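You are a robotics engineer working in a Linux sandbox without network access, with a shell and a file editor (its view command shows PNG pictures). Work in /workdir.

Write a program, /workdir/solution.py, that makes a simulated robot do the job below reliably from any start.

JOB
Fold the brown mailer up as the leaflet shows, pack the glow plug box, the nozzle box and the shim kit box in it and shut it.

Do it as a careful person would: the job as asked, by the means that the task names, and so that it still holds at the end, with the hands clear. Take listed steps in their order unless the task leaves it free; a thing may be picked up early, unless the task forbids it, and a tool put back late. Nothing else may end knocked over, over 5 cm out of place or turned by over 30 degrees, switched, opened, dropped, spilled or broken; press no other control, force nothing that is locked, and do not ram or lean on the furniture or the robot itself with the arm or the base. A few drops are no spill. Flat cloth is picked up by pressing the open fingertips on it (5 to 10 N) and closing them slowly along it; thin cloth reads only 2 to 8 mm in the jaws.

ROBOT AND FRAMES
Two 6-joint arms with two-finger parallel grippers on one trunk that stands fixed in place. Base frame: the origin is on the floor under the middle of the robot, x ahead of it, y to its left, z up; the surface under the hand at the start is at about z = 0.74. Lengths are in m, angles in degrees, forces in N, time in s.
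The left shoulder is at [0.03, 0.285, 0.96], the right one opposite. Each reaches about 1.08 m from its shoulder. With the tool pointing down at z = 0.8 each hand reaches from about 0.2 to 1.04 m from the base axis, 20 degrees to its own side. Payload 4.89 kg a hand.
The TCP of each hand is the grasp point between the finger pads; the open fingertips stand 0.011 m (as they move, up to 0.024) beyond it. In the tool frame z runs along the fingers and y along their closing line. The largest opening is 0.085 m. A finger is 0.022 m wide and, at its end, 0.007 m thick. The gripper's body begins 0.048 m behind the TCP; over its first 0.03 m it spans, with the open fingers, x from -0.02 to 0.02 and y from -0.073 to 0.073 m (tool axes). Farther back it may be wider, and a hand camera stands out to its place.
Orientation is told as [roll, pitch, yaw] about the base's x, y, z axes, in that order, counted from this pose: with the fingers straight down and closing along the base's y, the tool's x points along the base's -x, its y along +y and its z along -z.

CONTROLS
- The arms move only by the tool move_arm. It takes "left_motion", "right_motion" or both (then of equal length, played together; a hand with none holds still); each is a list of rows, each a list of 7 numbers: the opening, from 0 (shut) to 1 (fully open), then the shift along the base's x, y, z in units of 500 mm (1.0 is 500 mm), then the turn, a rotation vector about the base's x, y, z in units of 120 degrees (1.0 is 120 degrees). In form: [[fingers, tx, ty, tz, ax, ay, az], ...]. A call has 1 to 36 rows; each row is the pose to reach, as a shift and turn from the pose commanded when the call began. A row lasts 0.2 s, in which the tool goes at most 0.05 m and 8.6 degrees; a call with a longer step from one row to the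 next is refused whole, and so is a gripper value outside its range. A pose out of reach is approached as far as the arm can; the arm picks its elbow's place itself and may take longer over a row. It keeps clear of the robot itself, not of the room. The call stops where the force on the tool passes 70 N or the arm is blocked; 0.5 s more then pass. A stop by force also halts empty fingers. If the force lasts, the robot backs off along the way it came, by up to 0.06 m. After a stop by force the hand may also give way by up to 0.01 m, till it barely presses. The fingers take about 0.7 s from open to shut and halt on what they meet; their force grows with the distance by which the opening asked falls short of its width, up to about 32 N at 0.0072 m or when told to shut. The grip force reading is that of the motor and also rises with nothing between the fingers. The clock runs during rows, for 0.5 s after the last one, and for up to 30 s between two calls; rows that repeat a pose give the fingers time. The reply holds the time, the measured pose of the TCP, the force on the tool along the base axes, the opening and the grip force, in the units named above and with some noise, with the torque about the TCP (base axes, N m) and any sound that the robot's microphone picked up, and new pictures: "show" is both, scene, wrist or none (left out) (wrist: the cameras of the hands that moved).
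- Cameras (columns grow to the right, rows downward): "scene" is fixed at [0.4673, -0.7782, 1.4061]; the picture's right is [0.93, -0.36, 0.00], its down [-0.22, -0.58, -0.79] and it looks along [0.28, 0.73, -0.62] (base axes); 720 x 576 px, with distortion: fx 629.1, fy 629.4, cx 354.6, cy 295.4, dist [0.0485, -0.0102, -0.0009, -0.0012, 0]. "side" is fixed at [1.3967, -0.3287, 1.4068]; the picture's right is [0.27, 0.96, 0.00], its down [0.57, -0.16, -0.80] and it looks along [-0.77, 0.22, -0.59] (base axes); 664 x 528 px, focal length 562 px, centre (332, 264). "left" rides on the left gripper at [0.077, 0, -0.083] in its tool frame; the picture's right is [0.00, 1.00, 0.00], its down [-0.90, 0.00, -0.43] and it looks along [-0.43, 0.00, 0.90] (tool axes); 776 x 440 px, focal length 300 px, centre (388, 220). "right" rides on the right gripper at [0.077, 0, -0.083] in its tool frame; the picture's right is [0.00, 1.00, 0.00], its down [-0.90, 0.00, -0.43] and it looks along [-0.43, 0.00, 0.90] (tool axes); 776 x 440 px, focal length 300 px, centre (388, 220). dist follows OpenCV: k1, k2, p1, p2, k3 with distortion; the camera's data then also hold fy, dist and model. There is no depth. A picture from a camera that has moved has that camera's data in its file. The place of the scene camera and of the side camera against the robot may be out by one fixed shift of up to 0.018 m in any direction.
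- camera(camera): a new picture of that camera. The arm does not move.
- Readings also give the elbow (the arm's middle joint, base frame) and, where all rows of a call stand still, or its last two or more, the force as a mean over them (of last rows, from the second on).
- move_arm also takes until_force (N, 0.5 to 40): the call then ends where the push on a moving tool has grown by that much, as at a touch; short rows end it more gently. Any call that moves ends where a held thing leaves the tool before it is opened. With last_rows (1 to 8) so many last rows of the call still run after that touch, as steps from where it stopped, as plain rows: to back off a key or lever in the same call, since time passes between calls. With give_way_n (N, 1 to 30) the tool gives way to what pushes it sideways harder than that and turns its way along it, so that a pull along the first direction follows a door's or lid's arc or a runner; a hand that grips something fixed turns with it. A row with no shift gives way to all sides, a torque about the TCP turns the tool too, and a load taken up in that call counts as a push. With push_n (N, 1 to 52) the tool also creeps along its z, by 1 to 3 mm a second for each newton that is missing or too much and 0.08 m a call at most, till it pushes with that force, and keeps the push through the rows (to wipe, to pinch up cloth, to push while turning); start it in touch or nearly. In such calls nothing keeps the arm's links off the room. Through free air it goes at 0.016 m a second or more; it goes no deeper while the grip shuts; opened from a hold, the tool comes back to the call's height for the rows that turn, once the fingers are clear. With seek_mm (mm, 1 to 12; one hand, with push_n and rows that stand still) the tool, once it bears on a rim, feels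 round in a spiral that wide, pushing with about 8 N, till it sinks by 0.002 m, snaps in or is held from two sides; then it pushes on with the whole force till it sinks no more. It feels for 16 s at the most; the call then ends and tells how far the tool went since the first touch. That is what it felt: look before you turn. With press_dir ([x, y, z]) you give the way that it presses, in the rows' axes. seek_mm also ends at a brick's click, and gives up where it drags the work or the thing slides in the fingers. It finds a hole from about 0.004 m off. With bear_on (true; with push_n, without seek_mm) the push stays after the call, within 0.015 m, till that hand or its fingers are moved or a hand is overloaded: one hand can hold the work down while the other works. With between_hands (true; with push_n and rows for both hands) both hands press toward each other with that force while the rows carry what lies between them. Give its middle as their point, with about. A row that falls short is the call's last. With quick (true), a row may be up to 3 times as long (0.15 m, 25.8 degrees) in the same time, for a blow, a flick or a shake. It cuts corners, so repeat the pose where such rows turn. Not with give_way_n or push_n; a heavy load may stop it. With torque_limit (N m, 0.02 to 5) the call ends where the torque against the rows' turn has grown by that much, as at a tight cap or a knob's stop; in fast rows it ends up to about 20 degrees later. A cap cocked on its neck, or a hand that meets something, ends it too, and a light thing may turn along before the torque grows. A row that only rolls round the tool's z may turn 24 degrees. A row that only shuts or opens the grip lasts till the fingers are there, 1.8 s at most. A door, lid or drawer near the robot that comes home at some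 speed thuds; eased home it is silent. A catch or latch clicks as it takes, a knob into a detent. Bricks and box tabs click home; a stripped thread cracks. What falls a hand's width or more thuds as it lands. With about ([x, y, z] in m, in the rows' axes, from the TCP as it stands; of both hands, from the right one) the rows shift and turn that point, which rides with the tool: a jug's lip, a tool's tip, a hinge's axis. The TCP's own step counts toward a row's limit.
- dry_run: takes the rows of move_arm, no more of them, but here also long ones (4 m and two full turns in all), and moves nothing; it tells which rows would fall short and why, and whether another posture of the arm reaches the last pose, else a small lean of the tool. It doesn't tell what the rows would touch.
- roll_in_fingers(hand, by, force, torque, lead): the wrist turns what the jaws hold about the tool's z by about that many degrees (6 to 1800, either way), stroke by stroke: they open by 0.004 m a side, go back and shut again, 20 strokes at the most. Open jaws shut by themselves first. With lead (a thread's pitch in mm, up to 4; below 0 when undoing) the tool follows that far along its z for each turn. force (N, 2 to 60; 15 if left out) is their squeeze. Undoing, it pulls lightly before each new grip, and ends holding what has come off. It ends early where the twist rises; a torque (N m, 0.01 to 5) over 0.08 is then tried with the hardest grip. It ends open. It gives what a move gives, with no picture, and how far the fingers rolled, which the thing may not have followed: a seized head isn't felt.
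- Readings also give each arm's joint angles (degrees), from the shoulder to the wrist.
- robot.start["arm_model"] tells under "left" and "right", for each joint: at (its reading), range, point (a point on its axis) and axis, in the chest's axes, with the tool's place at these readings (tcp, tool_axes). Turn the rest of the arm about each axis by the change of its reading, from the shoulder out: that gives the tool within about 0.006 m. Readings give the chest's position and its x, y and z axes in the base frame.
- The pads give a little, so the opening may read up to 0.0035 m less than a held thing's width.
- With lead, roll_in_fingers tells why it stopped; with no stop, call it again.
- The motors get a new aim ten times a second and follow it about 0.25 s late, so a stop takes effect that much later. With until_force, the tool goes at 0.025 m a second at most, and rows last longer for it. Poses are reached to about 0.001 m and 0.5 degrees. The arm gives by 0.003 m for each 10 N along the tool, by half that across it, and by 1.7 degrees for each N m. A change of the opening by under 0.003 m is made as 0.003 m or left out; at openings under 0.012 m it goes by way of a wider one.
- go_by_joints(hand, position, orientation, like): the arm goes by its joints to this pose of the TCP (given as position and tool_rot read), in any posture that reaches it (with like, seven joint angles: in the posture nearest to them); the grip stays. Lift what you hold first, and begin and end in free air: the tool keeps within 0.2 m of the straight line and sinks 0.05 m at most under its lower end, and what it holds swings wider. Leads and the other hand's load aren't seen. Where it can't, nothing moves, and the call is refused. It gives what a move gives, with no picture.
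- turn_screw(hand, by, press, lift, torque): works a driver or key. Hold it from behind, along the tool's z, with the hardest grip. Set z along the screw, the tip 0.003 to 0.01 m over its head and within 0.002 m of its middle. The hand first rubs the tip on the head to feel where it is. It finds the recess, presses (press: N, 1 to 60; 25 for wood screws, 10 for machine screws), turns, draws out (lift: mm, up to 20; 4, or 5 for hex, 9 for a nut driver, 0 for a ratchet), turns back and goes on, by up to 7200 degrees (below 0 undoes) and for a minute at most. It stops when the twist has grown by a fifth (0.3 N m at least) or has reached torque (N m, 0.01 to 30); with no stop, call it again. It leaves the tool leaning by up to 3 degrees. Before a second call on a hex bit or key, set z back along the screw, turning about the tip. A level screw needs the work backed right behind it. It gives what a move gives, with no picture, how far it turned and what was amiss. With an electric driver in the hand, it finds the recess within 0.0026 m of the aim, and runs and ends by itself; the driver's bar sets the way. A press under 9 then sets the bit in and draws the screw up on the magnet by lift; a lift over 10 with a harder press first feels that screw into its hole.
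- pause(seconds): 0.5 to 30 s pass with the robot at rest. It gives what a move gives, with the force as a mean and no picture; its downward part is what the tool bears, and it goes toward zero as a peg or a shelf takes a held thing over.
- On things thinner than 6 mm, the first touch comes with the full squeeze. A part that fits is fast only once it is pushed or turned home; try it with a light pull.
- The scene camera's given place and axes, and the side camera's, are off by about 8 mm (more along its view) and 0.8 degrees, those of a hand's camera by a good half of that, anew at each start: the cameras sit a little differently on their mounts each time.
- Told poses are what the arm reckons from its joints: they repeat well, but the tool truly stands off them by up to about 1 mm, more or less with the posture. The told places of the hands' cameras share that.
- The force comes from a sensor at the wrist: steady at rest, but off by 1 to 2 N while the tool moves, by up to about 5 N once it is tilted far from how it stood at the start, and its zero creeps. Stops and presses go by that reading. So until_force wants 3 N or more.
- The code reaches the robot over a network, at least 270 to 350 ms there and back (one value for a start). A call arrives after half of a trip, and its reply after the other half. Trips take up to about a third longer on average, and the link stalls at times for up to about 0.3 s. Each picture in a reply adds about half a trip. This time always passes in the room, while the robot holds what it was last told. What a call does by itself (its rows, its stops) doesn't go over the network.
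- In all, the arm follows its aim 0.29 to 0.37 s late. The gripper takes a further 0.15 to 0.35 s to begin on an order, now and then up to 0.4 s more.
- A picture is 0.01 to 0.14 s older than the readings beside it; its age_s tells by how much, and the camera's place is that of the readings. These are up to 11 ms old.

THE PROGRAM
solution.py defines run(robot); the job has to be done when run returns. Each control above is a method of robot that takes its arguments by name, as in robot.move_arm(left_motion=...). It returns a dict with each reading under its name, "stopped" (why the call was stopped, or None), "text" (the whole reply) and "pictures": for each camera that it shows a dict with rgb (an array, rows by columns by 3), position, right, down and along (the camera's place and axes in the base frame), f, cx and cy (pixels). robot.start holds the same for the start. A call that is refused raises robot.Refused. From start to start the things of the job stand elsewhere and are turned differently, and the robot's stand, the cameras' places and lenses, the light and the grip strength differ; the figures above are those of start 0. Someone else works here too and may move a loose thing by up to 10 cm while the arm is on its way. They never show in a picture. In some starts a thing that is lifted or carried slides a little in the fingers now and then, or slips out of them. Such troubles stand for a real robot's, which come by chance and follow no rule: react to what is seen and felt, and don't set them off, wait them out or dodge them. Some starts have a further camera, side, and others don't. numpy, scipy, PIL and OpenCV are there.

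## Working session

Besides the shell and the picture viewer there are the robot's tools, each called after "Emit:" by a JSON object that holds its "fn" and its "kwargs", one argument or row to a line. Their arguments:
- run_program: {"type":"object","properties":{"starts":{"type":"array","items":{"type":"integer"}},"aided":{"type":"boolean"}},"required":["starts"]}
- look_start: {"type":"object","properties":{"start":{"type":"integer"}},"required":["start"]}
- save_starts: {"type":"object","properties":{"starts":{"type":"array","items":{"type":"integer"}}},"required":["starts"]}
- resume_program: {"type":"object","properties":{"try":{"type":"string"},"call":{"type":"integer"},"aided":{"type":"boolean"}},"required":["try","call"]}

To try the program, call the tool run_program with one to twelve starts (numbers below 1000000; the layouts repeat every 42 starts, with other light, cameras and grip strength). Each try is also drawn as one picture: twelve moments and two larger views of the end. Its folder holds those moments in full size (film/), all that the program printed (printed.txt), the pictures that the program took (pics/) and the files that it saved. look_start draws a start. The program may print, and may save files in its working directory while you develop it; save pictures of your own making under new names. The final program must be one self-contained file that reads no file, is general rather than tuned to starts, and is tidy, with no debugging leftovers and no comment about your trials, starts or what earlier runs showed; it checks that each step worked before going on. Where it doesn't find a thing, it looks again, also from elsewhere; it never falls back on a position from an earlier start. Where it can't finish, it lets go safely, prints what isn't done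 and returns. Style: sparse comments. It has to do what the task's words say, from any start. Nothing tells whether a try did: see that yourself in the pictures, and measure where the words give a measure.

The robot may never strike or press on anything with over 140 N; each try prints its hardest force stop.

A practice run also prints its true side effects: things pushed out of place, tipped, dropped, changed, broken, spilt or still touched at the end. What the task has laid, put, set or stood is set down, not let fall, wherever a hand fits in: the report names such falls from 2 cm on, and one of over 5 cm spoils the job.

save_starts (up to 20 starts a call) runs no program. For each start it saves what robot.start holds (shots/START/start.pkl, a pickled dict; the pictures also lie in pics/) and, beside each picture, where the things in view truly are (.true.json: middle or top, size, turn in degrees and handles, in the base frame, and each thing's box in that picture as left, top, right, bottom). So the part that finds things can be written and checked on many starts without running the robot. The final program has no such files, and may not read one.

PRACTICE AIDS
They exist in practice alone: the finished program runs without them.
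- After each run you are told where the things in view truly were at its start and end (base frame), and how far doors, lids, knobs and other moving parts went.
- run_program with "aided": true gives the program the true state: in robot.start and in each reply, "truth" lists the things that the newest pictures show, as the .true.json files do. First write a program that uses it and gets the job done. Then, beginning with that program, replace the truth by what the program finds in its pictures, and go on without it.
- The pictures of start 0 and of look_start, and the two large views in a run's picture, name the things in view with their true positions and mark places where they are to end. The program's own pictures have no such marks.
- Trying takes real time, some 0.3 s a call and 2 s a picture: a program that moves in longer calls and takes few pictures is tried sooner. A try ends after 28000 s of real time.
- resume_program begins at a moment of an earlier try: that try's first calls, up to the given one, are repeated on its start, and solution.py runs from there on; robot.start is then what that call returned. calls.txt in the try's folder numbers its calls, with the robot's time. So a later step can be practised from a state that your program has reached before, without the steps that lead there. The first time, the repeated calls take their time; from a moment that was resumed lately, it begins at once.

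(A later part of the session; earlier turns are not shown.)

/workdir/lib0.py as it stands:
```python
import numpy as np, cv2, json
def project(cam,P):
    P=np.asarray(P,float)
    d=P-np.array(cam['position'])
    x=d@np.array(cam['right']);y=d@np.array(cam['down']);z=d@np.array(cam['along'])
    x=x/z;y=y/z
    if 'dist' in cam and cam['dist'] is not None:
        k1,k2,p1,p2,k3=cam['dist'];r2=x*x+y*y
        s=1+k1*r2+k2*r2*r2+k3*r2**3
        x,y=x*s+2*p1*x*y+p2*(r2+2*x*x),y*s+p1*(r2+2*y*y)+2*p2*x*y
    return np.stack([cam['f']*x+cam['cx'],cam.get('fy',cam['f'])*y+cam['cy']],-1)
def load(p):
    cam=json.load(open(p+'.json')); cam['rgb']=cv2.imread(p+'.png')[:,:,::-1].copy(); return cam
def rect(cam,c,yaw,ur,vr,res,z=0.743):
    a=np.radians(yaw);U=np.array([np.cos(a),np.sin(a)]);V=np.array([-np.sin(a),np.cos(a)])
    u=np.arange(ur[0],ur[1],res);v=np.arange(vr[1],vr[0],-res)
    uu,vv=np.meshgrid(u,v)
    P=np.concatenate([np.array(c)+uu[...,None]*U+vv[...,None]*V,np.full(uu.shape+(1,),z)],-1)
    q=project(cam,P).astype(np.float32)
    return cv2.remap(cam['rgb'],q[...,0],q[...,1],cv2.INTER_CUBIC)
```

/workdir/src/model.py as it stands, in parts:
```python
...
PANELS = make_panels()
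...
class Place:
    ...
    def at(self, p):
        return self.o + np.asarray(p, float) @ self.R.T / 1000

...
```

View /workdir/runs/026_start2/film.png

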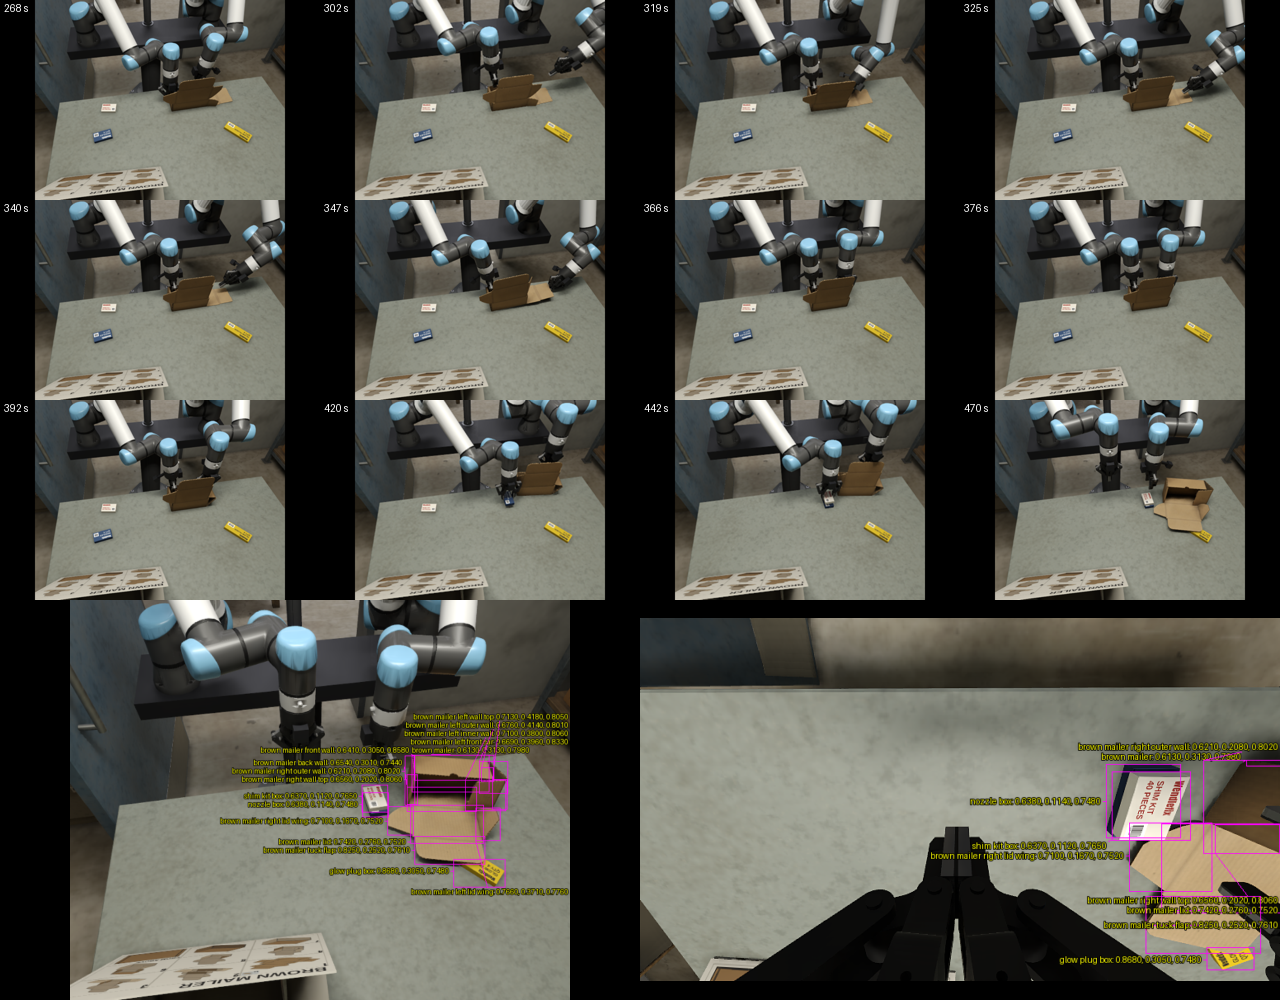

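```bash
cd /workdir && python3 - <<'E'
import cv2, numpy as np, json
from lib0 import *
ims=[]
for n in ('253_scene','254_side'):
    im=cv2.imread(f'runs/026_start2/pics/{n}.png'); c=json.load(open(f'runs/026_start2/pics/{n}.json'))
    d=np.array([0.63,0.2,0.83])-c['position']; x=c['cx']+c['f']*(d@c['right'])/(d@c['along']); y=c['cy']+c['f']*(d@c['down'])/(d@c['along'])
    x,y=int(x),int(y); ims.append(cv2.resize(im[y-75:y+75,x-80:x+80],None,fx=4,fy=4,interpolation=cv2.INTER_CUBIC))
g=lambda x:(255*(x/255.)**0.6).astype(np.uint8)
cv2.imwrite('pics/a.png',g(np.hstack(ims)))
E
```

```text
(no output)
```

View /workdir/pics/a.png

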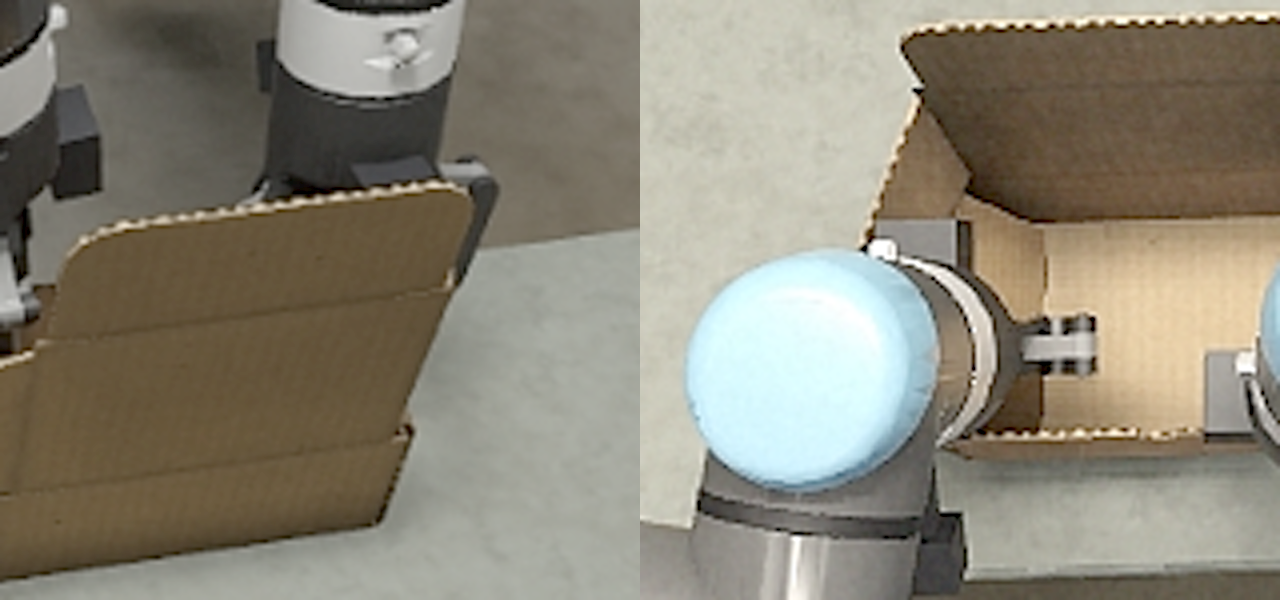

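```bash
cd /workdir
cat lib0.py; python3 - <<'E'
import json
d=json.load(open('shots/2/pics/000_scene.true.json')); print(type(d), d.keys() if isinstance(d,dict) else '')
for t in (d['things'] if isinstance(d,dict) and 'things' in d else []):
    if 'mailer ' not in t['name']: print(t)
E
```

```text
import numpy as np, cv2, json
def project(cam,P):
    P=np.asarray(P,float)
    d=P-np.array(cam['position'])
    x=d@np.array(cam['right']);y=d@np.array(cam['down']);z=d@np.array(cam['along'])
    x=x/z;y=y/z
    if 'dist' in cam and cam['dist'] is not None:
        k1,k2,p1,p2,k3=cam['dist'];r2=x*x+y*y
        s=1+k1*r2+k2*r2*r2+k3*r2**3
        x,y=x*s+2*p1*x*y+p2*(r2+2*x*x),y*s+p1*(r2+2*y*y)+2*p2*x*y
    return np.stack([cam['f']*x+cam['cx'],cam.get('fy',cam['f'])*y+cam['cy']],-1)
def load(p):
    cam=json.load(open(p+'.json')); cam['rgb']=cv2.imread(p+'.png')[:,:,::-1].copy(); return cam
def rect(cam,c,yaw,ur,vr,res,z=0.743):
    a=np.radians(yaw);U=np.array([np.cos(a),np.sin(a)]);V=np.array([-np.sin(a),np.cos(a)])
    u=np.arange(ur[0],ur[1],res);v=np.arange(vr[1],vr[0],-res)
    uu,vv=np.meshgrid(u,v)
    P=np.concatenate([np.array(c)+uu[...,None]*U+vv[...,None]*V,np.full(uu.shape+(1,),z)],-1)
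    q=project(cam,P).astype(np.float32)
    return cv2.remap(cam['rgb'],q[...,0],q[...,1],cv2.INTER_CUBIC)
<class 'dict'> dict_keys(['time_s', 'things'])
{'name': 'brown mailer', 'centre': [0.675, -0.012, 0.741], 'size': [0.196, 0.113, 0.003], 'yaw': -89.0, 'tilt': 0, 'foot_top_z': [0.74, 0.743], 'box': [322, 286, 438, 352]}
{'name': 'glow plug box', 'centre': [0.867, 0.306, 0.748], 'size': [0.125, 0.046, 0.016], 'yaw': -140.0, 'tilt': 0, 'foot_top_z': [0.74, 0.756], 'box': [543, 348, 626, 413]}
{'name': 'nozzle box', 'centre': [0.775, -0.348, 0.748], 'size': [0.085, 0.048, 0.017], 'yaw': -82.0, 'tilt': 0, 'foot_top_z': [0.74, 0.757], 'box': [166, 370, 224, 413]}
{'name': 'shim kit box', 'centre': [0.614, -0.314, 0.748], 'size': [0.075, 0.05, 0.016], 'yaw': 80.0, 'tilt': 0, 'foot_top_z': [0.74, 0.756], 'box': [190, 299, 236, 326]}
```

```bash
cd /workdir && python3 - <<'E'
import cv2, numpy as np, json, os
from lib0 import *
tiles=[]
for s in range(42):
    ims=[]
    for c in ('scene','side'):
        p=f'shots/{s}/pics/000_{c}'
        if os.path.exists(p+'.png'):
            ims.append(rect(load(p),(0,0),-90,(-0.95,0.85),(0.3,1.3),0.0085,0.74))
    im=ims[0]
    for o in ims[1:]:
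        m=im.sum(-1)==0; im[m]=o[m]
    im=np.ascontiguousarray(im[:,:,::-1])
    px=lambda x,y:(int((0.95-y)/0.0085),int((1.3-x)/0.0085))
    cv2.rectangle(im,px(0.52,0.393),px(0.955,-0.113),(0,0,255),1)
    cv2.circle(im,px(0.68,0.56),6,(0,255,255),1)
    cv2.putText(im,str(s),(2,12),0,0.45,(255,255,255),1)
    tiles.append(im)
cv2.imwrite('pics/a.png',np.vstack([np.hstack(tiles[i:i+6]) for i in range(0,42,6)]))
E
```

```text
(no output)
```

View /workdir/pics/a.png

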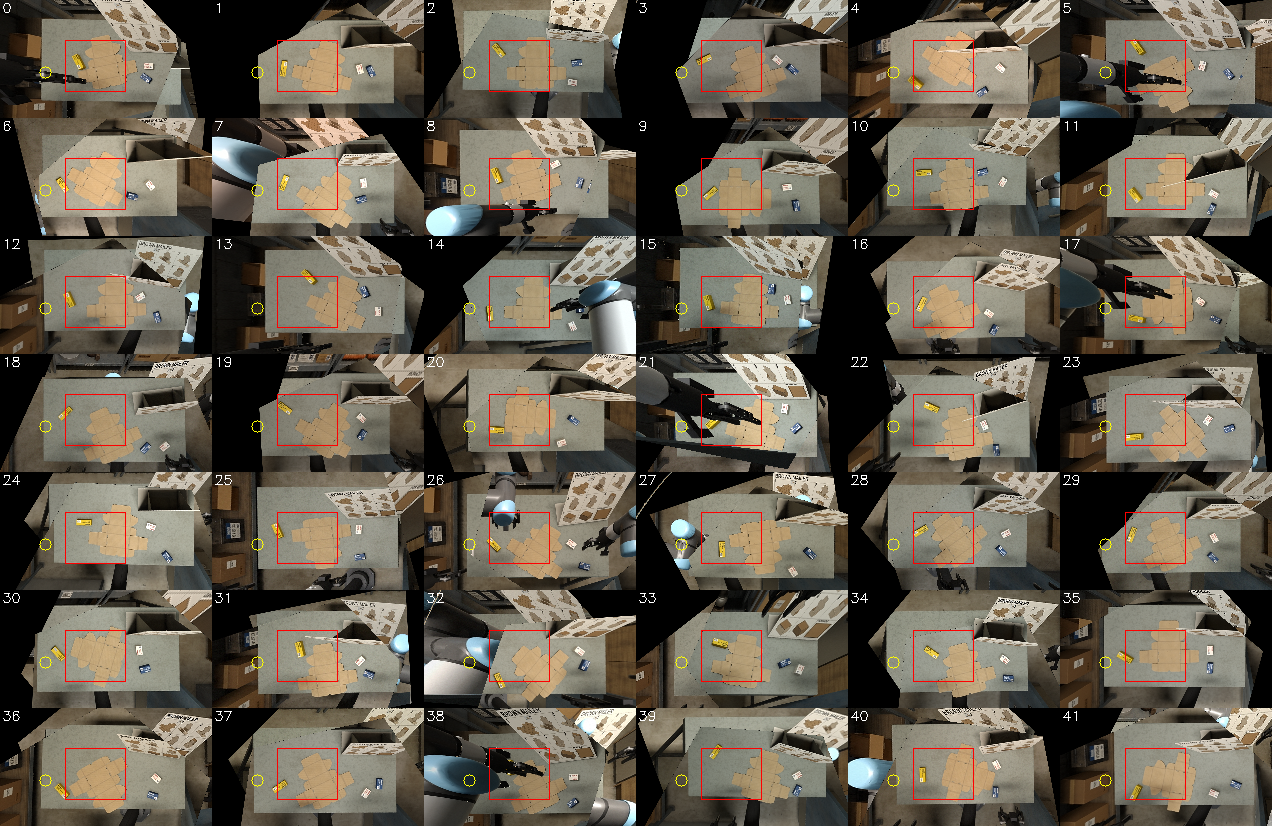

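```bash
cd /workdir && python3 - <<'E'
import cv2, numpy as np, json, os, glob
from lib0 import *
np.set_printoptions(precision=2,suppress=True,linewidth=200)
ALL={}
for s in range(42):
    T={}
    for f in glob.glob(f'shots/{s}/pics/*.true.json'):
        for t in json.load(open(f))['things']: T[t['name']]=t
    ALL[s]=T
    o=f'{s:2d}'
    for k in T:
        if 'leaf' in k: o+=f" leaf {T[k]['centre']} {T[k]['yaw']:.0f} {T[k]['size'] if s<2 else ''}"
    for k,n in (('brown mailer','M'),('glow plug box','G'),('nozzle box','N'),('shim kit box','S')):
        o+=f" {n}({T[k]['centre'][0]:.2f},{T[k]['centre'][1]:.2f},{T[k]['yaw']:.0f})" if k in T else f' {n}-'
    print(o)
print({k for T in ALL.values() for k in T if 'mailer' not in k})
json.dump(ALL,open('all_truth.json','w'))
ims=[cv2.resize(cv2.imread(f'shots/{s}/pics/000_scene.png'),(426,340)) for s in (11,12,22,2,8,33)]
cv2.imwrite('pics/a.png',np.vstack([np.hstack(ims[:3]),np.hstack(ims[3:])]))
E
```

```text
 0 M(0.67,0.05,-77) G(0.75,0.28,-152) N(0.62,-0.29,-124) S(0.72,-0.31,-91)
 1 M(0.64,0.03,-103) G(0.72,0.35,-8) N(0.70,-0.38,-156) S(0.72,-0.28,-165)
 2 M(0.68,-0.01,-89) G(0.87,0.31,-140) N(0.78,-0.35,-82) S(0.61,-0.31,80)
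 3 M(0.59,-0.04,-71) G(0.79,0.39,-66) N(0.70,-0.33,-131) S(0.78,-0.21,47)
 4 M(0.75,0.10,-121) G(0.61,0.38,-130) N(0.53,-0.19,-58) S(0.73,-0.35,-131)
 5 M(0.66,0.03,116) G(0.89,0.24,35) N(0.67,-0.51,-141) S(0.74,-0.29,-16)
 6 M(0.73,0.14,-119) G(0.76,0.42,-146) N(0.66,-0.18,-105) S(0.75,-0.33,-141)
 7 M(0.56,0.01,-123) G(0.77,0.34,-21) N(0.63,-0.30,106) S(0.77,-0.32,3)
 8 M(0.70,0.03,-74) G(0.79,0.30,-158) N(0.73,-0.38,162) S(0.89,-0.18,-63)
 9 M(0.65,0.13,178) G(0.69,0.33,130) N(0.58,-0.37,-171) S(0.74,-0.30,-85)
10 M(0.62,0.00,-83) G(0.82,0.29,-86) N(0.82,-0.20,106) S(0.74,-0.37,-32)
11 leaf [0.953, -0.388, 0.873] -75  M(0.71,-0.02,-89) G(0.67,0.32,-140) N(0.56,-0.34,156) S(0.69,-0.35,60)
12 M(0.65,-0.04,-88) G(0.75,0.34,23) N(0.59,-0.39,18) S(0.77,-0.25,-59)
13 M(0.65,-0.09,-113) G(0.94,0.13,-137) N(0.81,-0.34,-156) S(0.65,-0.45,-1)
14 leaf [0.982, -0.351, 0.873] -93  M(0.66,0.01,-92) G(0.65,0.39,-176) N(0.70,-0.40,-180) S(0.54,-0.32,25)
15 M(0.67,0.00,-95) G(0.74,0.34,-161) N(0.85,-0.20,-5) S(0.76,-0.33,-169)
16 M(0.58,0.06,-65) G(0.72,0.31,152) N(0.49,-0.30,-30) S(0.64,-0.25,54)
17 leaf [0.986, -0.339, 0.873] -96  M(0.72,-0.03,4) G(0.60,0.31,-102) N(0.59,-0.36,64) S(0.74,-0.24,53)
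18 leaf [0.929, -0.359, 0.873] -83  M(0.57,0.03,-66) G(0.83,0.42,133) N(0.54,-0.24,-44) S(0.56,-0.40,-52)
19 leaf [0.953, -0.37, 0.873] -91  M(0.57,-0.00,-121) G(0.83,0.32,-127) N(0.60,-0.33,147) S(0.74,-0.33,47)
20 M(0.78,0.11,175) G(0.67,0.32,85) N(0.75,-0.34,53) S(0.56,-0.23,107)
21 M(0.59,-0.06,-107) G(0.70,0.27,-49) N(0.65,-0.41,131) S(0.81,-0.32,168)
22 M(0.54,-0.02,-79) G(0.85,0.25,66) N(0.49,-0.29,7) S(0.70,-0.20,-158)
23 M(0.67,-0.11,39) G(0.64,0.28,93) N(0.70,-0.50,-74) S(0.77,-0.33,144)
24 M(0.72,-0.04,-95) G(0.88,0.25,90) N(0.61,-0.45,-140) S(0.86,-0.31,70)
25 M(0.78,0.03,96) G(0.80,0.39,23) N(0.57,-0.30,-82) S(0.81,-0.30,178)
26 M(0.58,0.00,-122) G(0.69,0.34,43) N(0.50,-0.41,73) S(0.69,-0.30,-126)
27 M(0.77,-0.07,98) G(0.67,0.24,-179) N(0.64,-0.47,45) S(0.49,-0.33,-147)
28 M(0.65,-0.01,-54) G(0.79,0.33,120) N(0.62,-0.35,43) S(0.77,-0.38,117)
29 leaf [0.974, -0.322, 0.873] -91  M(0.60,0.01,-68) G(0.76,0.36,158) N(0.55,-0.33,-134) S(0.72,-0.34,-152)
30 M(0.76,0.03,-17) G(0.79,0.44,42) N(0.66,-0.28,105) S(0.82,-0.23,8)
31 M(0.54,-0.02,-82) G(0.80,0.20,-166) N(0.58,-0.37,69) S(0.70,-0.30,-46)
32 M(0.57,-0.07,-40) G(0.54,0.32,-156) N(0.66,-0.39,155) S(0.78,-0.34,52)
33 leaf [0.984, -0.359, 0.873] -94  M(0.61,0.07,-100) G(0.84,0.26,75) N(0.68,-0.28,-68) S(0.62,-0.40,158)
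34 M(0.53,-0.05,-76) G(0.77,0.24,-126) N(0.54,-0.41,-93) S(0.70,-0.38,51)
35 M(0.73,0.02,-89) G(0.73,0.38,59) N(0.64,-0.33,176) S(0.80,-0.33,179)
36 M(0.74,0.10,120) G(0.62,0.39,-138) N(0.59,-0.36,-107) S(0.73,-0.39,-132)
37 M(0.62,0.02,-65) G(0.65,0.40,124) N(0.67,-0.43,176) S(0.59,-0.32,145)
38 M(0.58,-0.00,-65) G(0.82,0.23,-173) N(0.51,-0.31,-53) S(0.72,-0.32,89)
39 M(0.62,-0.11,-105) G(0.92,0.27,145) N(0.59,-0.42,-26) S(0.72,-0.42,119)
40 M(0.75,0.02,164) G(0.74,0.33,-178) N(0.58,-0.29,177) S(0.81,-0.30,27)
41 M(0.67,-0.04,-12) G(0.58,0.32,153) N(0.65,-0.53,67) S(0.58,-0.34,-114)
{'shim kit box', 'leaflet', 'glow plug box', 'nozzle box'}
```

View /workdir/pics/a.png

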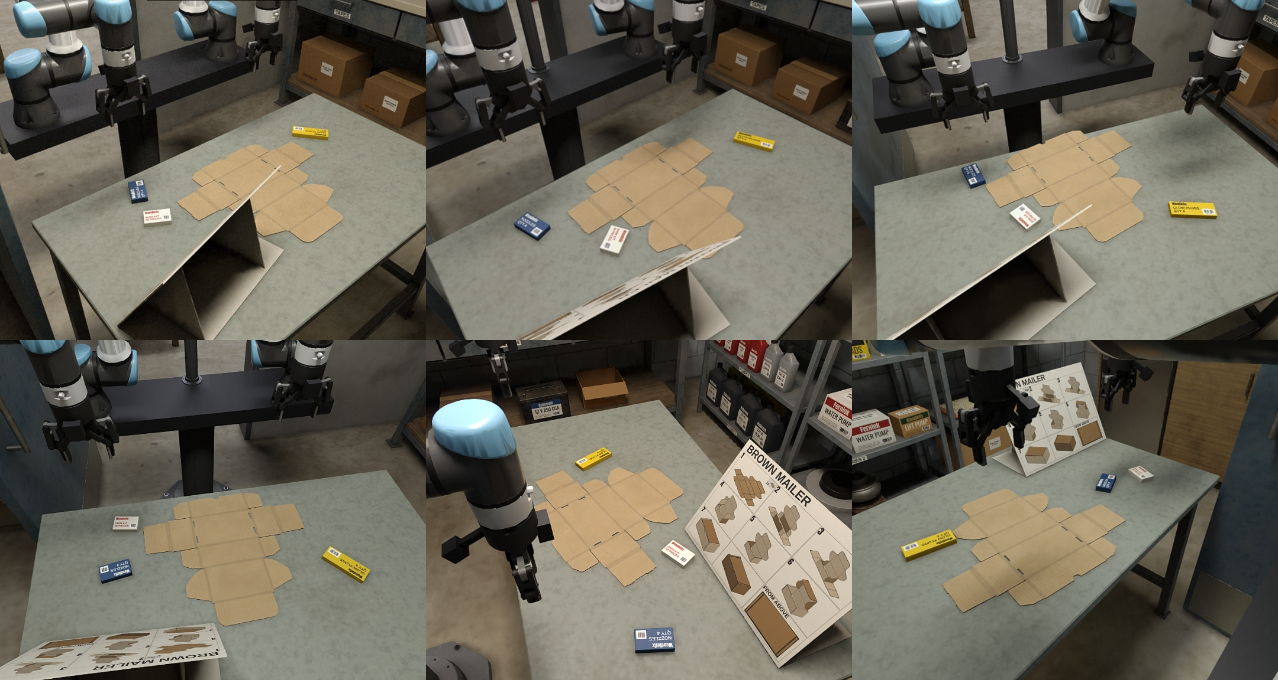

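```bash
cd /workdir
cat > src/plan.py <<'E'


HOME = Place(0.625, 0.12, -90)
HUB = (0, 55, 0)
GOODS = {'nozzle box': (85, 48, 17), 'shim kit box': (75, 50, 16), 'glow plug box': (125, 46, 16)}


def wrap(a, period=360):
    return (a + period / 2) % period - period / 2


def rectangle(u0, u1, v0, v1):
    return [(u0, v0, 0), (u1, v0, 0), (u1, v1, 0), (u0, v1, 0)]


def footprint(name, place, room=0):
    L, W, _ = GOODS[name]
    return place.at(rectangle(-L / 2, L / 2, -W / 2 - room, W / 2 + room))


def drag_way(place):
    """Places on the blank's way home: sideways, away from the leaflet, then ahead, then round."""
    def about(hub, yaw):
        return Place(*(hub - Place(0, 0, yaw).at(HUB))[:2], yaw)

    start, goal = place.at(HUB), HOME.at(HUB)
    by = wrap(HOME.yaw - place.yaw)
    corner = np.array([min(start[0], goal[0]), goal[1], goal[2]])
    way = [about(p, place.yaw) for a, b in ((start, corner), (corner, goal))
           for p in np.linspace(a, b, 2 + int(np.linalg.norm(b - a) / 0.015))[1:]]
    return [place] + way + [about(goal, place.yaw + a) for a in np.linspace(0, by, 2 + int(abs(by) / 4))[1:]]


class Table:
    """A plan view in which places are marked as taken."""
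    CELL, CORNER = 0.004, np.array([0.0, -1.0])

    def __init__(self):
        self.free = np.ones((500, 400), np.uint8)

    def cells(self, points):
        return np.round((np.asarray(points)[..., :2] - self.CORNER) / self.CELL).astype(np.int32)

    def take(self, outline):
        cv2.fillPoly(self.free, [self.cells(outline)], 0)

    def take_blank(self, place):
        for *_, outline in PANELS.values():
            self.take(place.at([(u, v, 0) for u, v in outline]))

    def room(self, outlines):
        """The gap between each outline and what is taken."""
        gaps = cv2.distanceTransform(self.free, cv2.DIST_L2, 5) * self.CELL
        a = np.asarray(outlines)
        b, s = np.roll(a, 1, axis=-2), np.linspace(0, 1, 10)[:, None, None, None]
        c = self.cells(a + s * (b - a))
        return gaps[c[..., 1].clip(0, 499), c[..., 0].clip(0, 399)].min(axis=(0, 2))


def needed_ground(place):
    table = Table()
    for p in drag_way(place):
        table.take_blank(p)
    for zone in ((-335, 335, -65, 35), (-225, 225, -200, 170), (-290, 0, 235, 320)):
        table.take(HOME.at(rectangle(*zone)))
    return table


def parking_place(name, place, goods):
    table = needed_ground(place)
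    table.take([(0.80, -0.07), (1.3, -0.07), (1.3, -0.8), (0.80, -0.8)])
    for other, p in goods.items():
        if other != name:
            table.take(footprint(other, p, 25))
    left = goods[name].o[1] > 0
    spots = [Place(x, y, yaw) for x in np.arange(0.57, 0.905, 0.01) for yaw in (0, 90)
             for y in (np.arange(0.2, 0.445, 0.01) if left else np.arange(-0.40, -0.15, 0.01))]
    room = np.minimum(table.room([footprint(name, p) for p in spots]), table.room([footprint(name, p, 20) for p in spots]) + 0.012)
    far = np.array([np.linalg.norm(p.o - goods[name].o) for p in spots])
    best = np.argmax(np.minimum(room, 0.028) - 0.02 * far)
    return spots[best], room[best]
E
cat > t3.py <<'E'
import json
exec(open('src/motion.py').read()); exec(open('src/model.py').read()); exec(open('src/plan.py').read())
ALL=json.load(open('all_truth.json'))
for s,T in ALL.items():
    P=lambda k:Place(*T[k]['centre'][:2],T[k]['yaw'])
    place=P('brown mailer'); goods={k:P(k) for k in GOODS}
    o=s
    for k in goods:
        r=needed_ground(place).room([footprint(k,goods[k])])[0]
        if r<0.012:
            p,room=parking_place(k,place,goods); goods[k]=p
            o+=f' | {k[:4]} -> {p.o[0]:.2f},{p.o[1]:.2f},{p.yaw:.0f} room {room*1000:.0f}'
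    print(o)
E
python3 t3.py
```

```text
0 | glow -> 0.76,0.41,0 room 28
1 | glow -> 0.77,0.43,0 room 28
2 | glow -> 0.77,0.41,0 room 28
3 | glow -> 0.77,0.41,0 room 28
4 | nozz -> 0.57,-0.28,0 room 32 | glow -> 0.77,0.44,0 room 20
5 | glow -> 0.76,0.44,0 room 20
6 | nozz -> 0.72,-0.19,90 room 28 | glow -> 0.75,0.44,0 room 18
7 | glow -> 0.77,0.44,0 room 21
8 | glow -> 0.77,0.41,0 room 28
9 | glow -> 0.77,0.44,0 room 20
10 | glow -> 0.77,0.41,0 room 28
11 | glow -> 0.76,0.41,0 room 28
12 | glow -> 0.76,0.41,0 room 28
13 | glow -> 0.77,0.44,0 room 25
14 | glow -> 0.75,0.43,0 room 28
15 | nozz -> 0.64,-0.32,90 room 28 | glow -> 0.75,0.43,0 room 28
16 | shim -> 0.64,-0.28,0 room 32 | glow -> 0.76,0.41,0 room 28
17 | glow -> 0.75,0.44,0 room 28
18 | nozz -> 0.57,-0.28,0 room 28 | glow -> 0.80,0.44,90 room 28
19 | glow -> 0.81,0.44,90 room 20
20 | shim -> 0.57,-0.28,0 room 32 | glow -> 0.76,0.44,0 room 20
21 | glow -> 0.76,0.44,0 room 29
22 | nozz -> 0.57,-0.33,0 room 28 | shim -> 0.72,-0.20,90 room 28 | glow -> 0.77,0.41,0 room 28
23 | glow -> 0.75,0.44,0 room 28
24 | glow -> 0.80,0.44,90 room 28
25 | glow -> 0.78,0.44,0 room 18
26 | glow -> 0.81,0.44,90 room 20
27 | glow -> 0.77,0.44,0 room 20
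28 | glow -> 0.77,0.41,0 room 28
29 | glow -> 0.76,0.41,0 room 28
30
31 | glow -> 0.77,0.41,0 room 28
32 | glow -> 0.75,0.43,0 room 28
33 | glow -> 0.77,0.43,0 room 28
34 | glow -> 0.77,0.41,0 room 28
35 | glow -> 0.77,0.41,0 room 28
36 | glow -> 0.76,0.44,0 room 20
37 | glow -> 0.74,0.44,90 room 32
38 | glow -> 0.77,0.41,0 room 28
39 | glow -> 0.80,0.44,90 room 28
40 | nozz -> 0.57,-0.32,0 room 28 | glow -> 0.77,0.44,0 room 20
41 | glow -> 0.75,0.44,0 room 28
```

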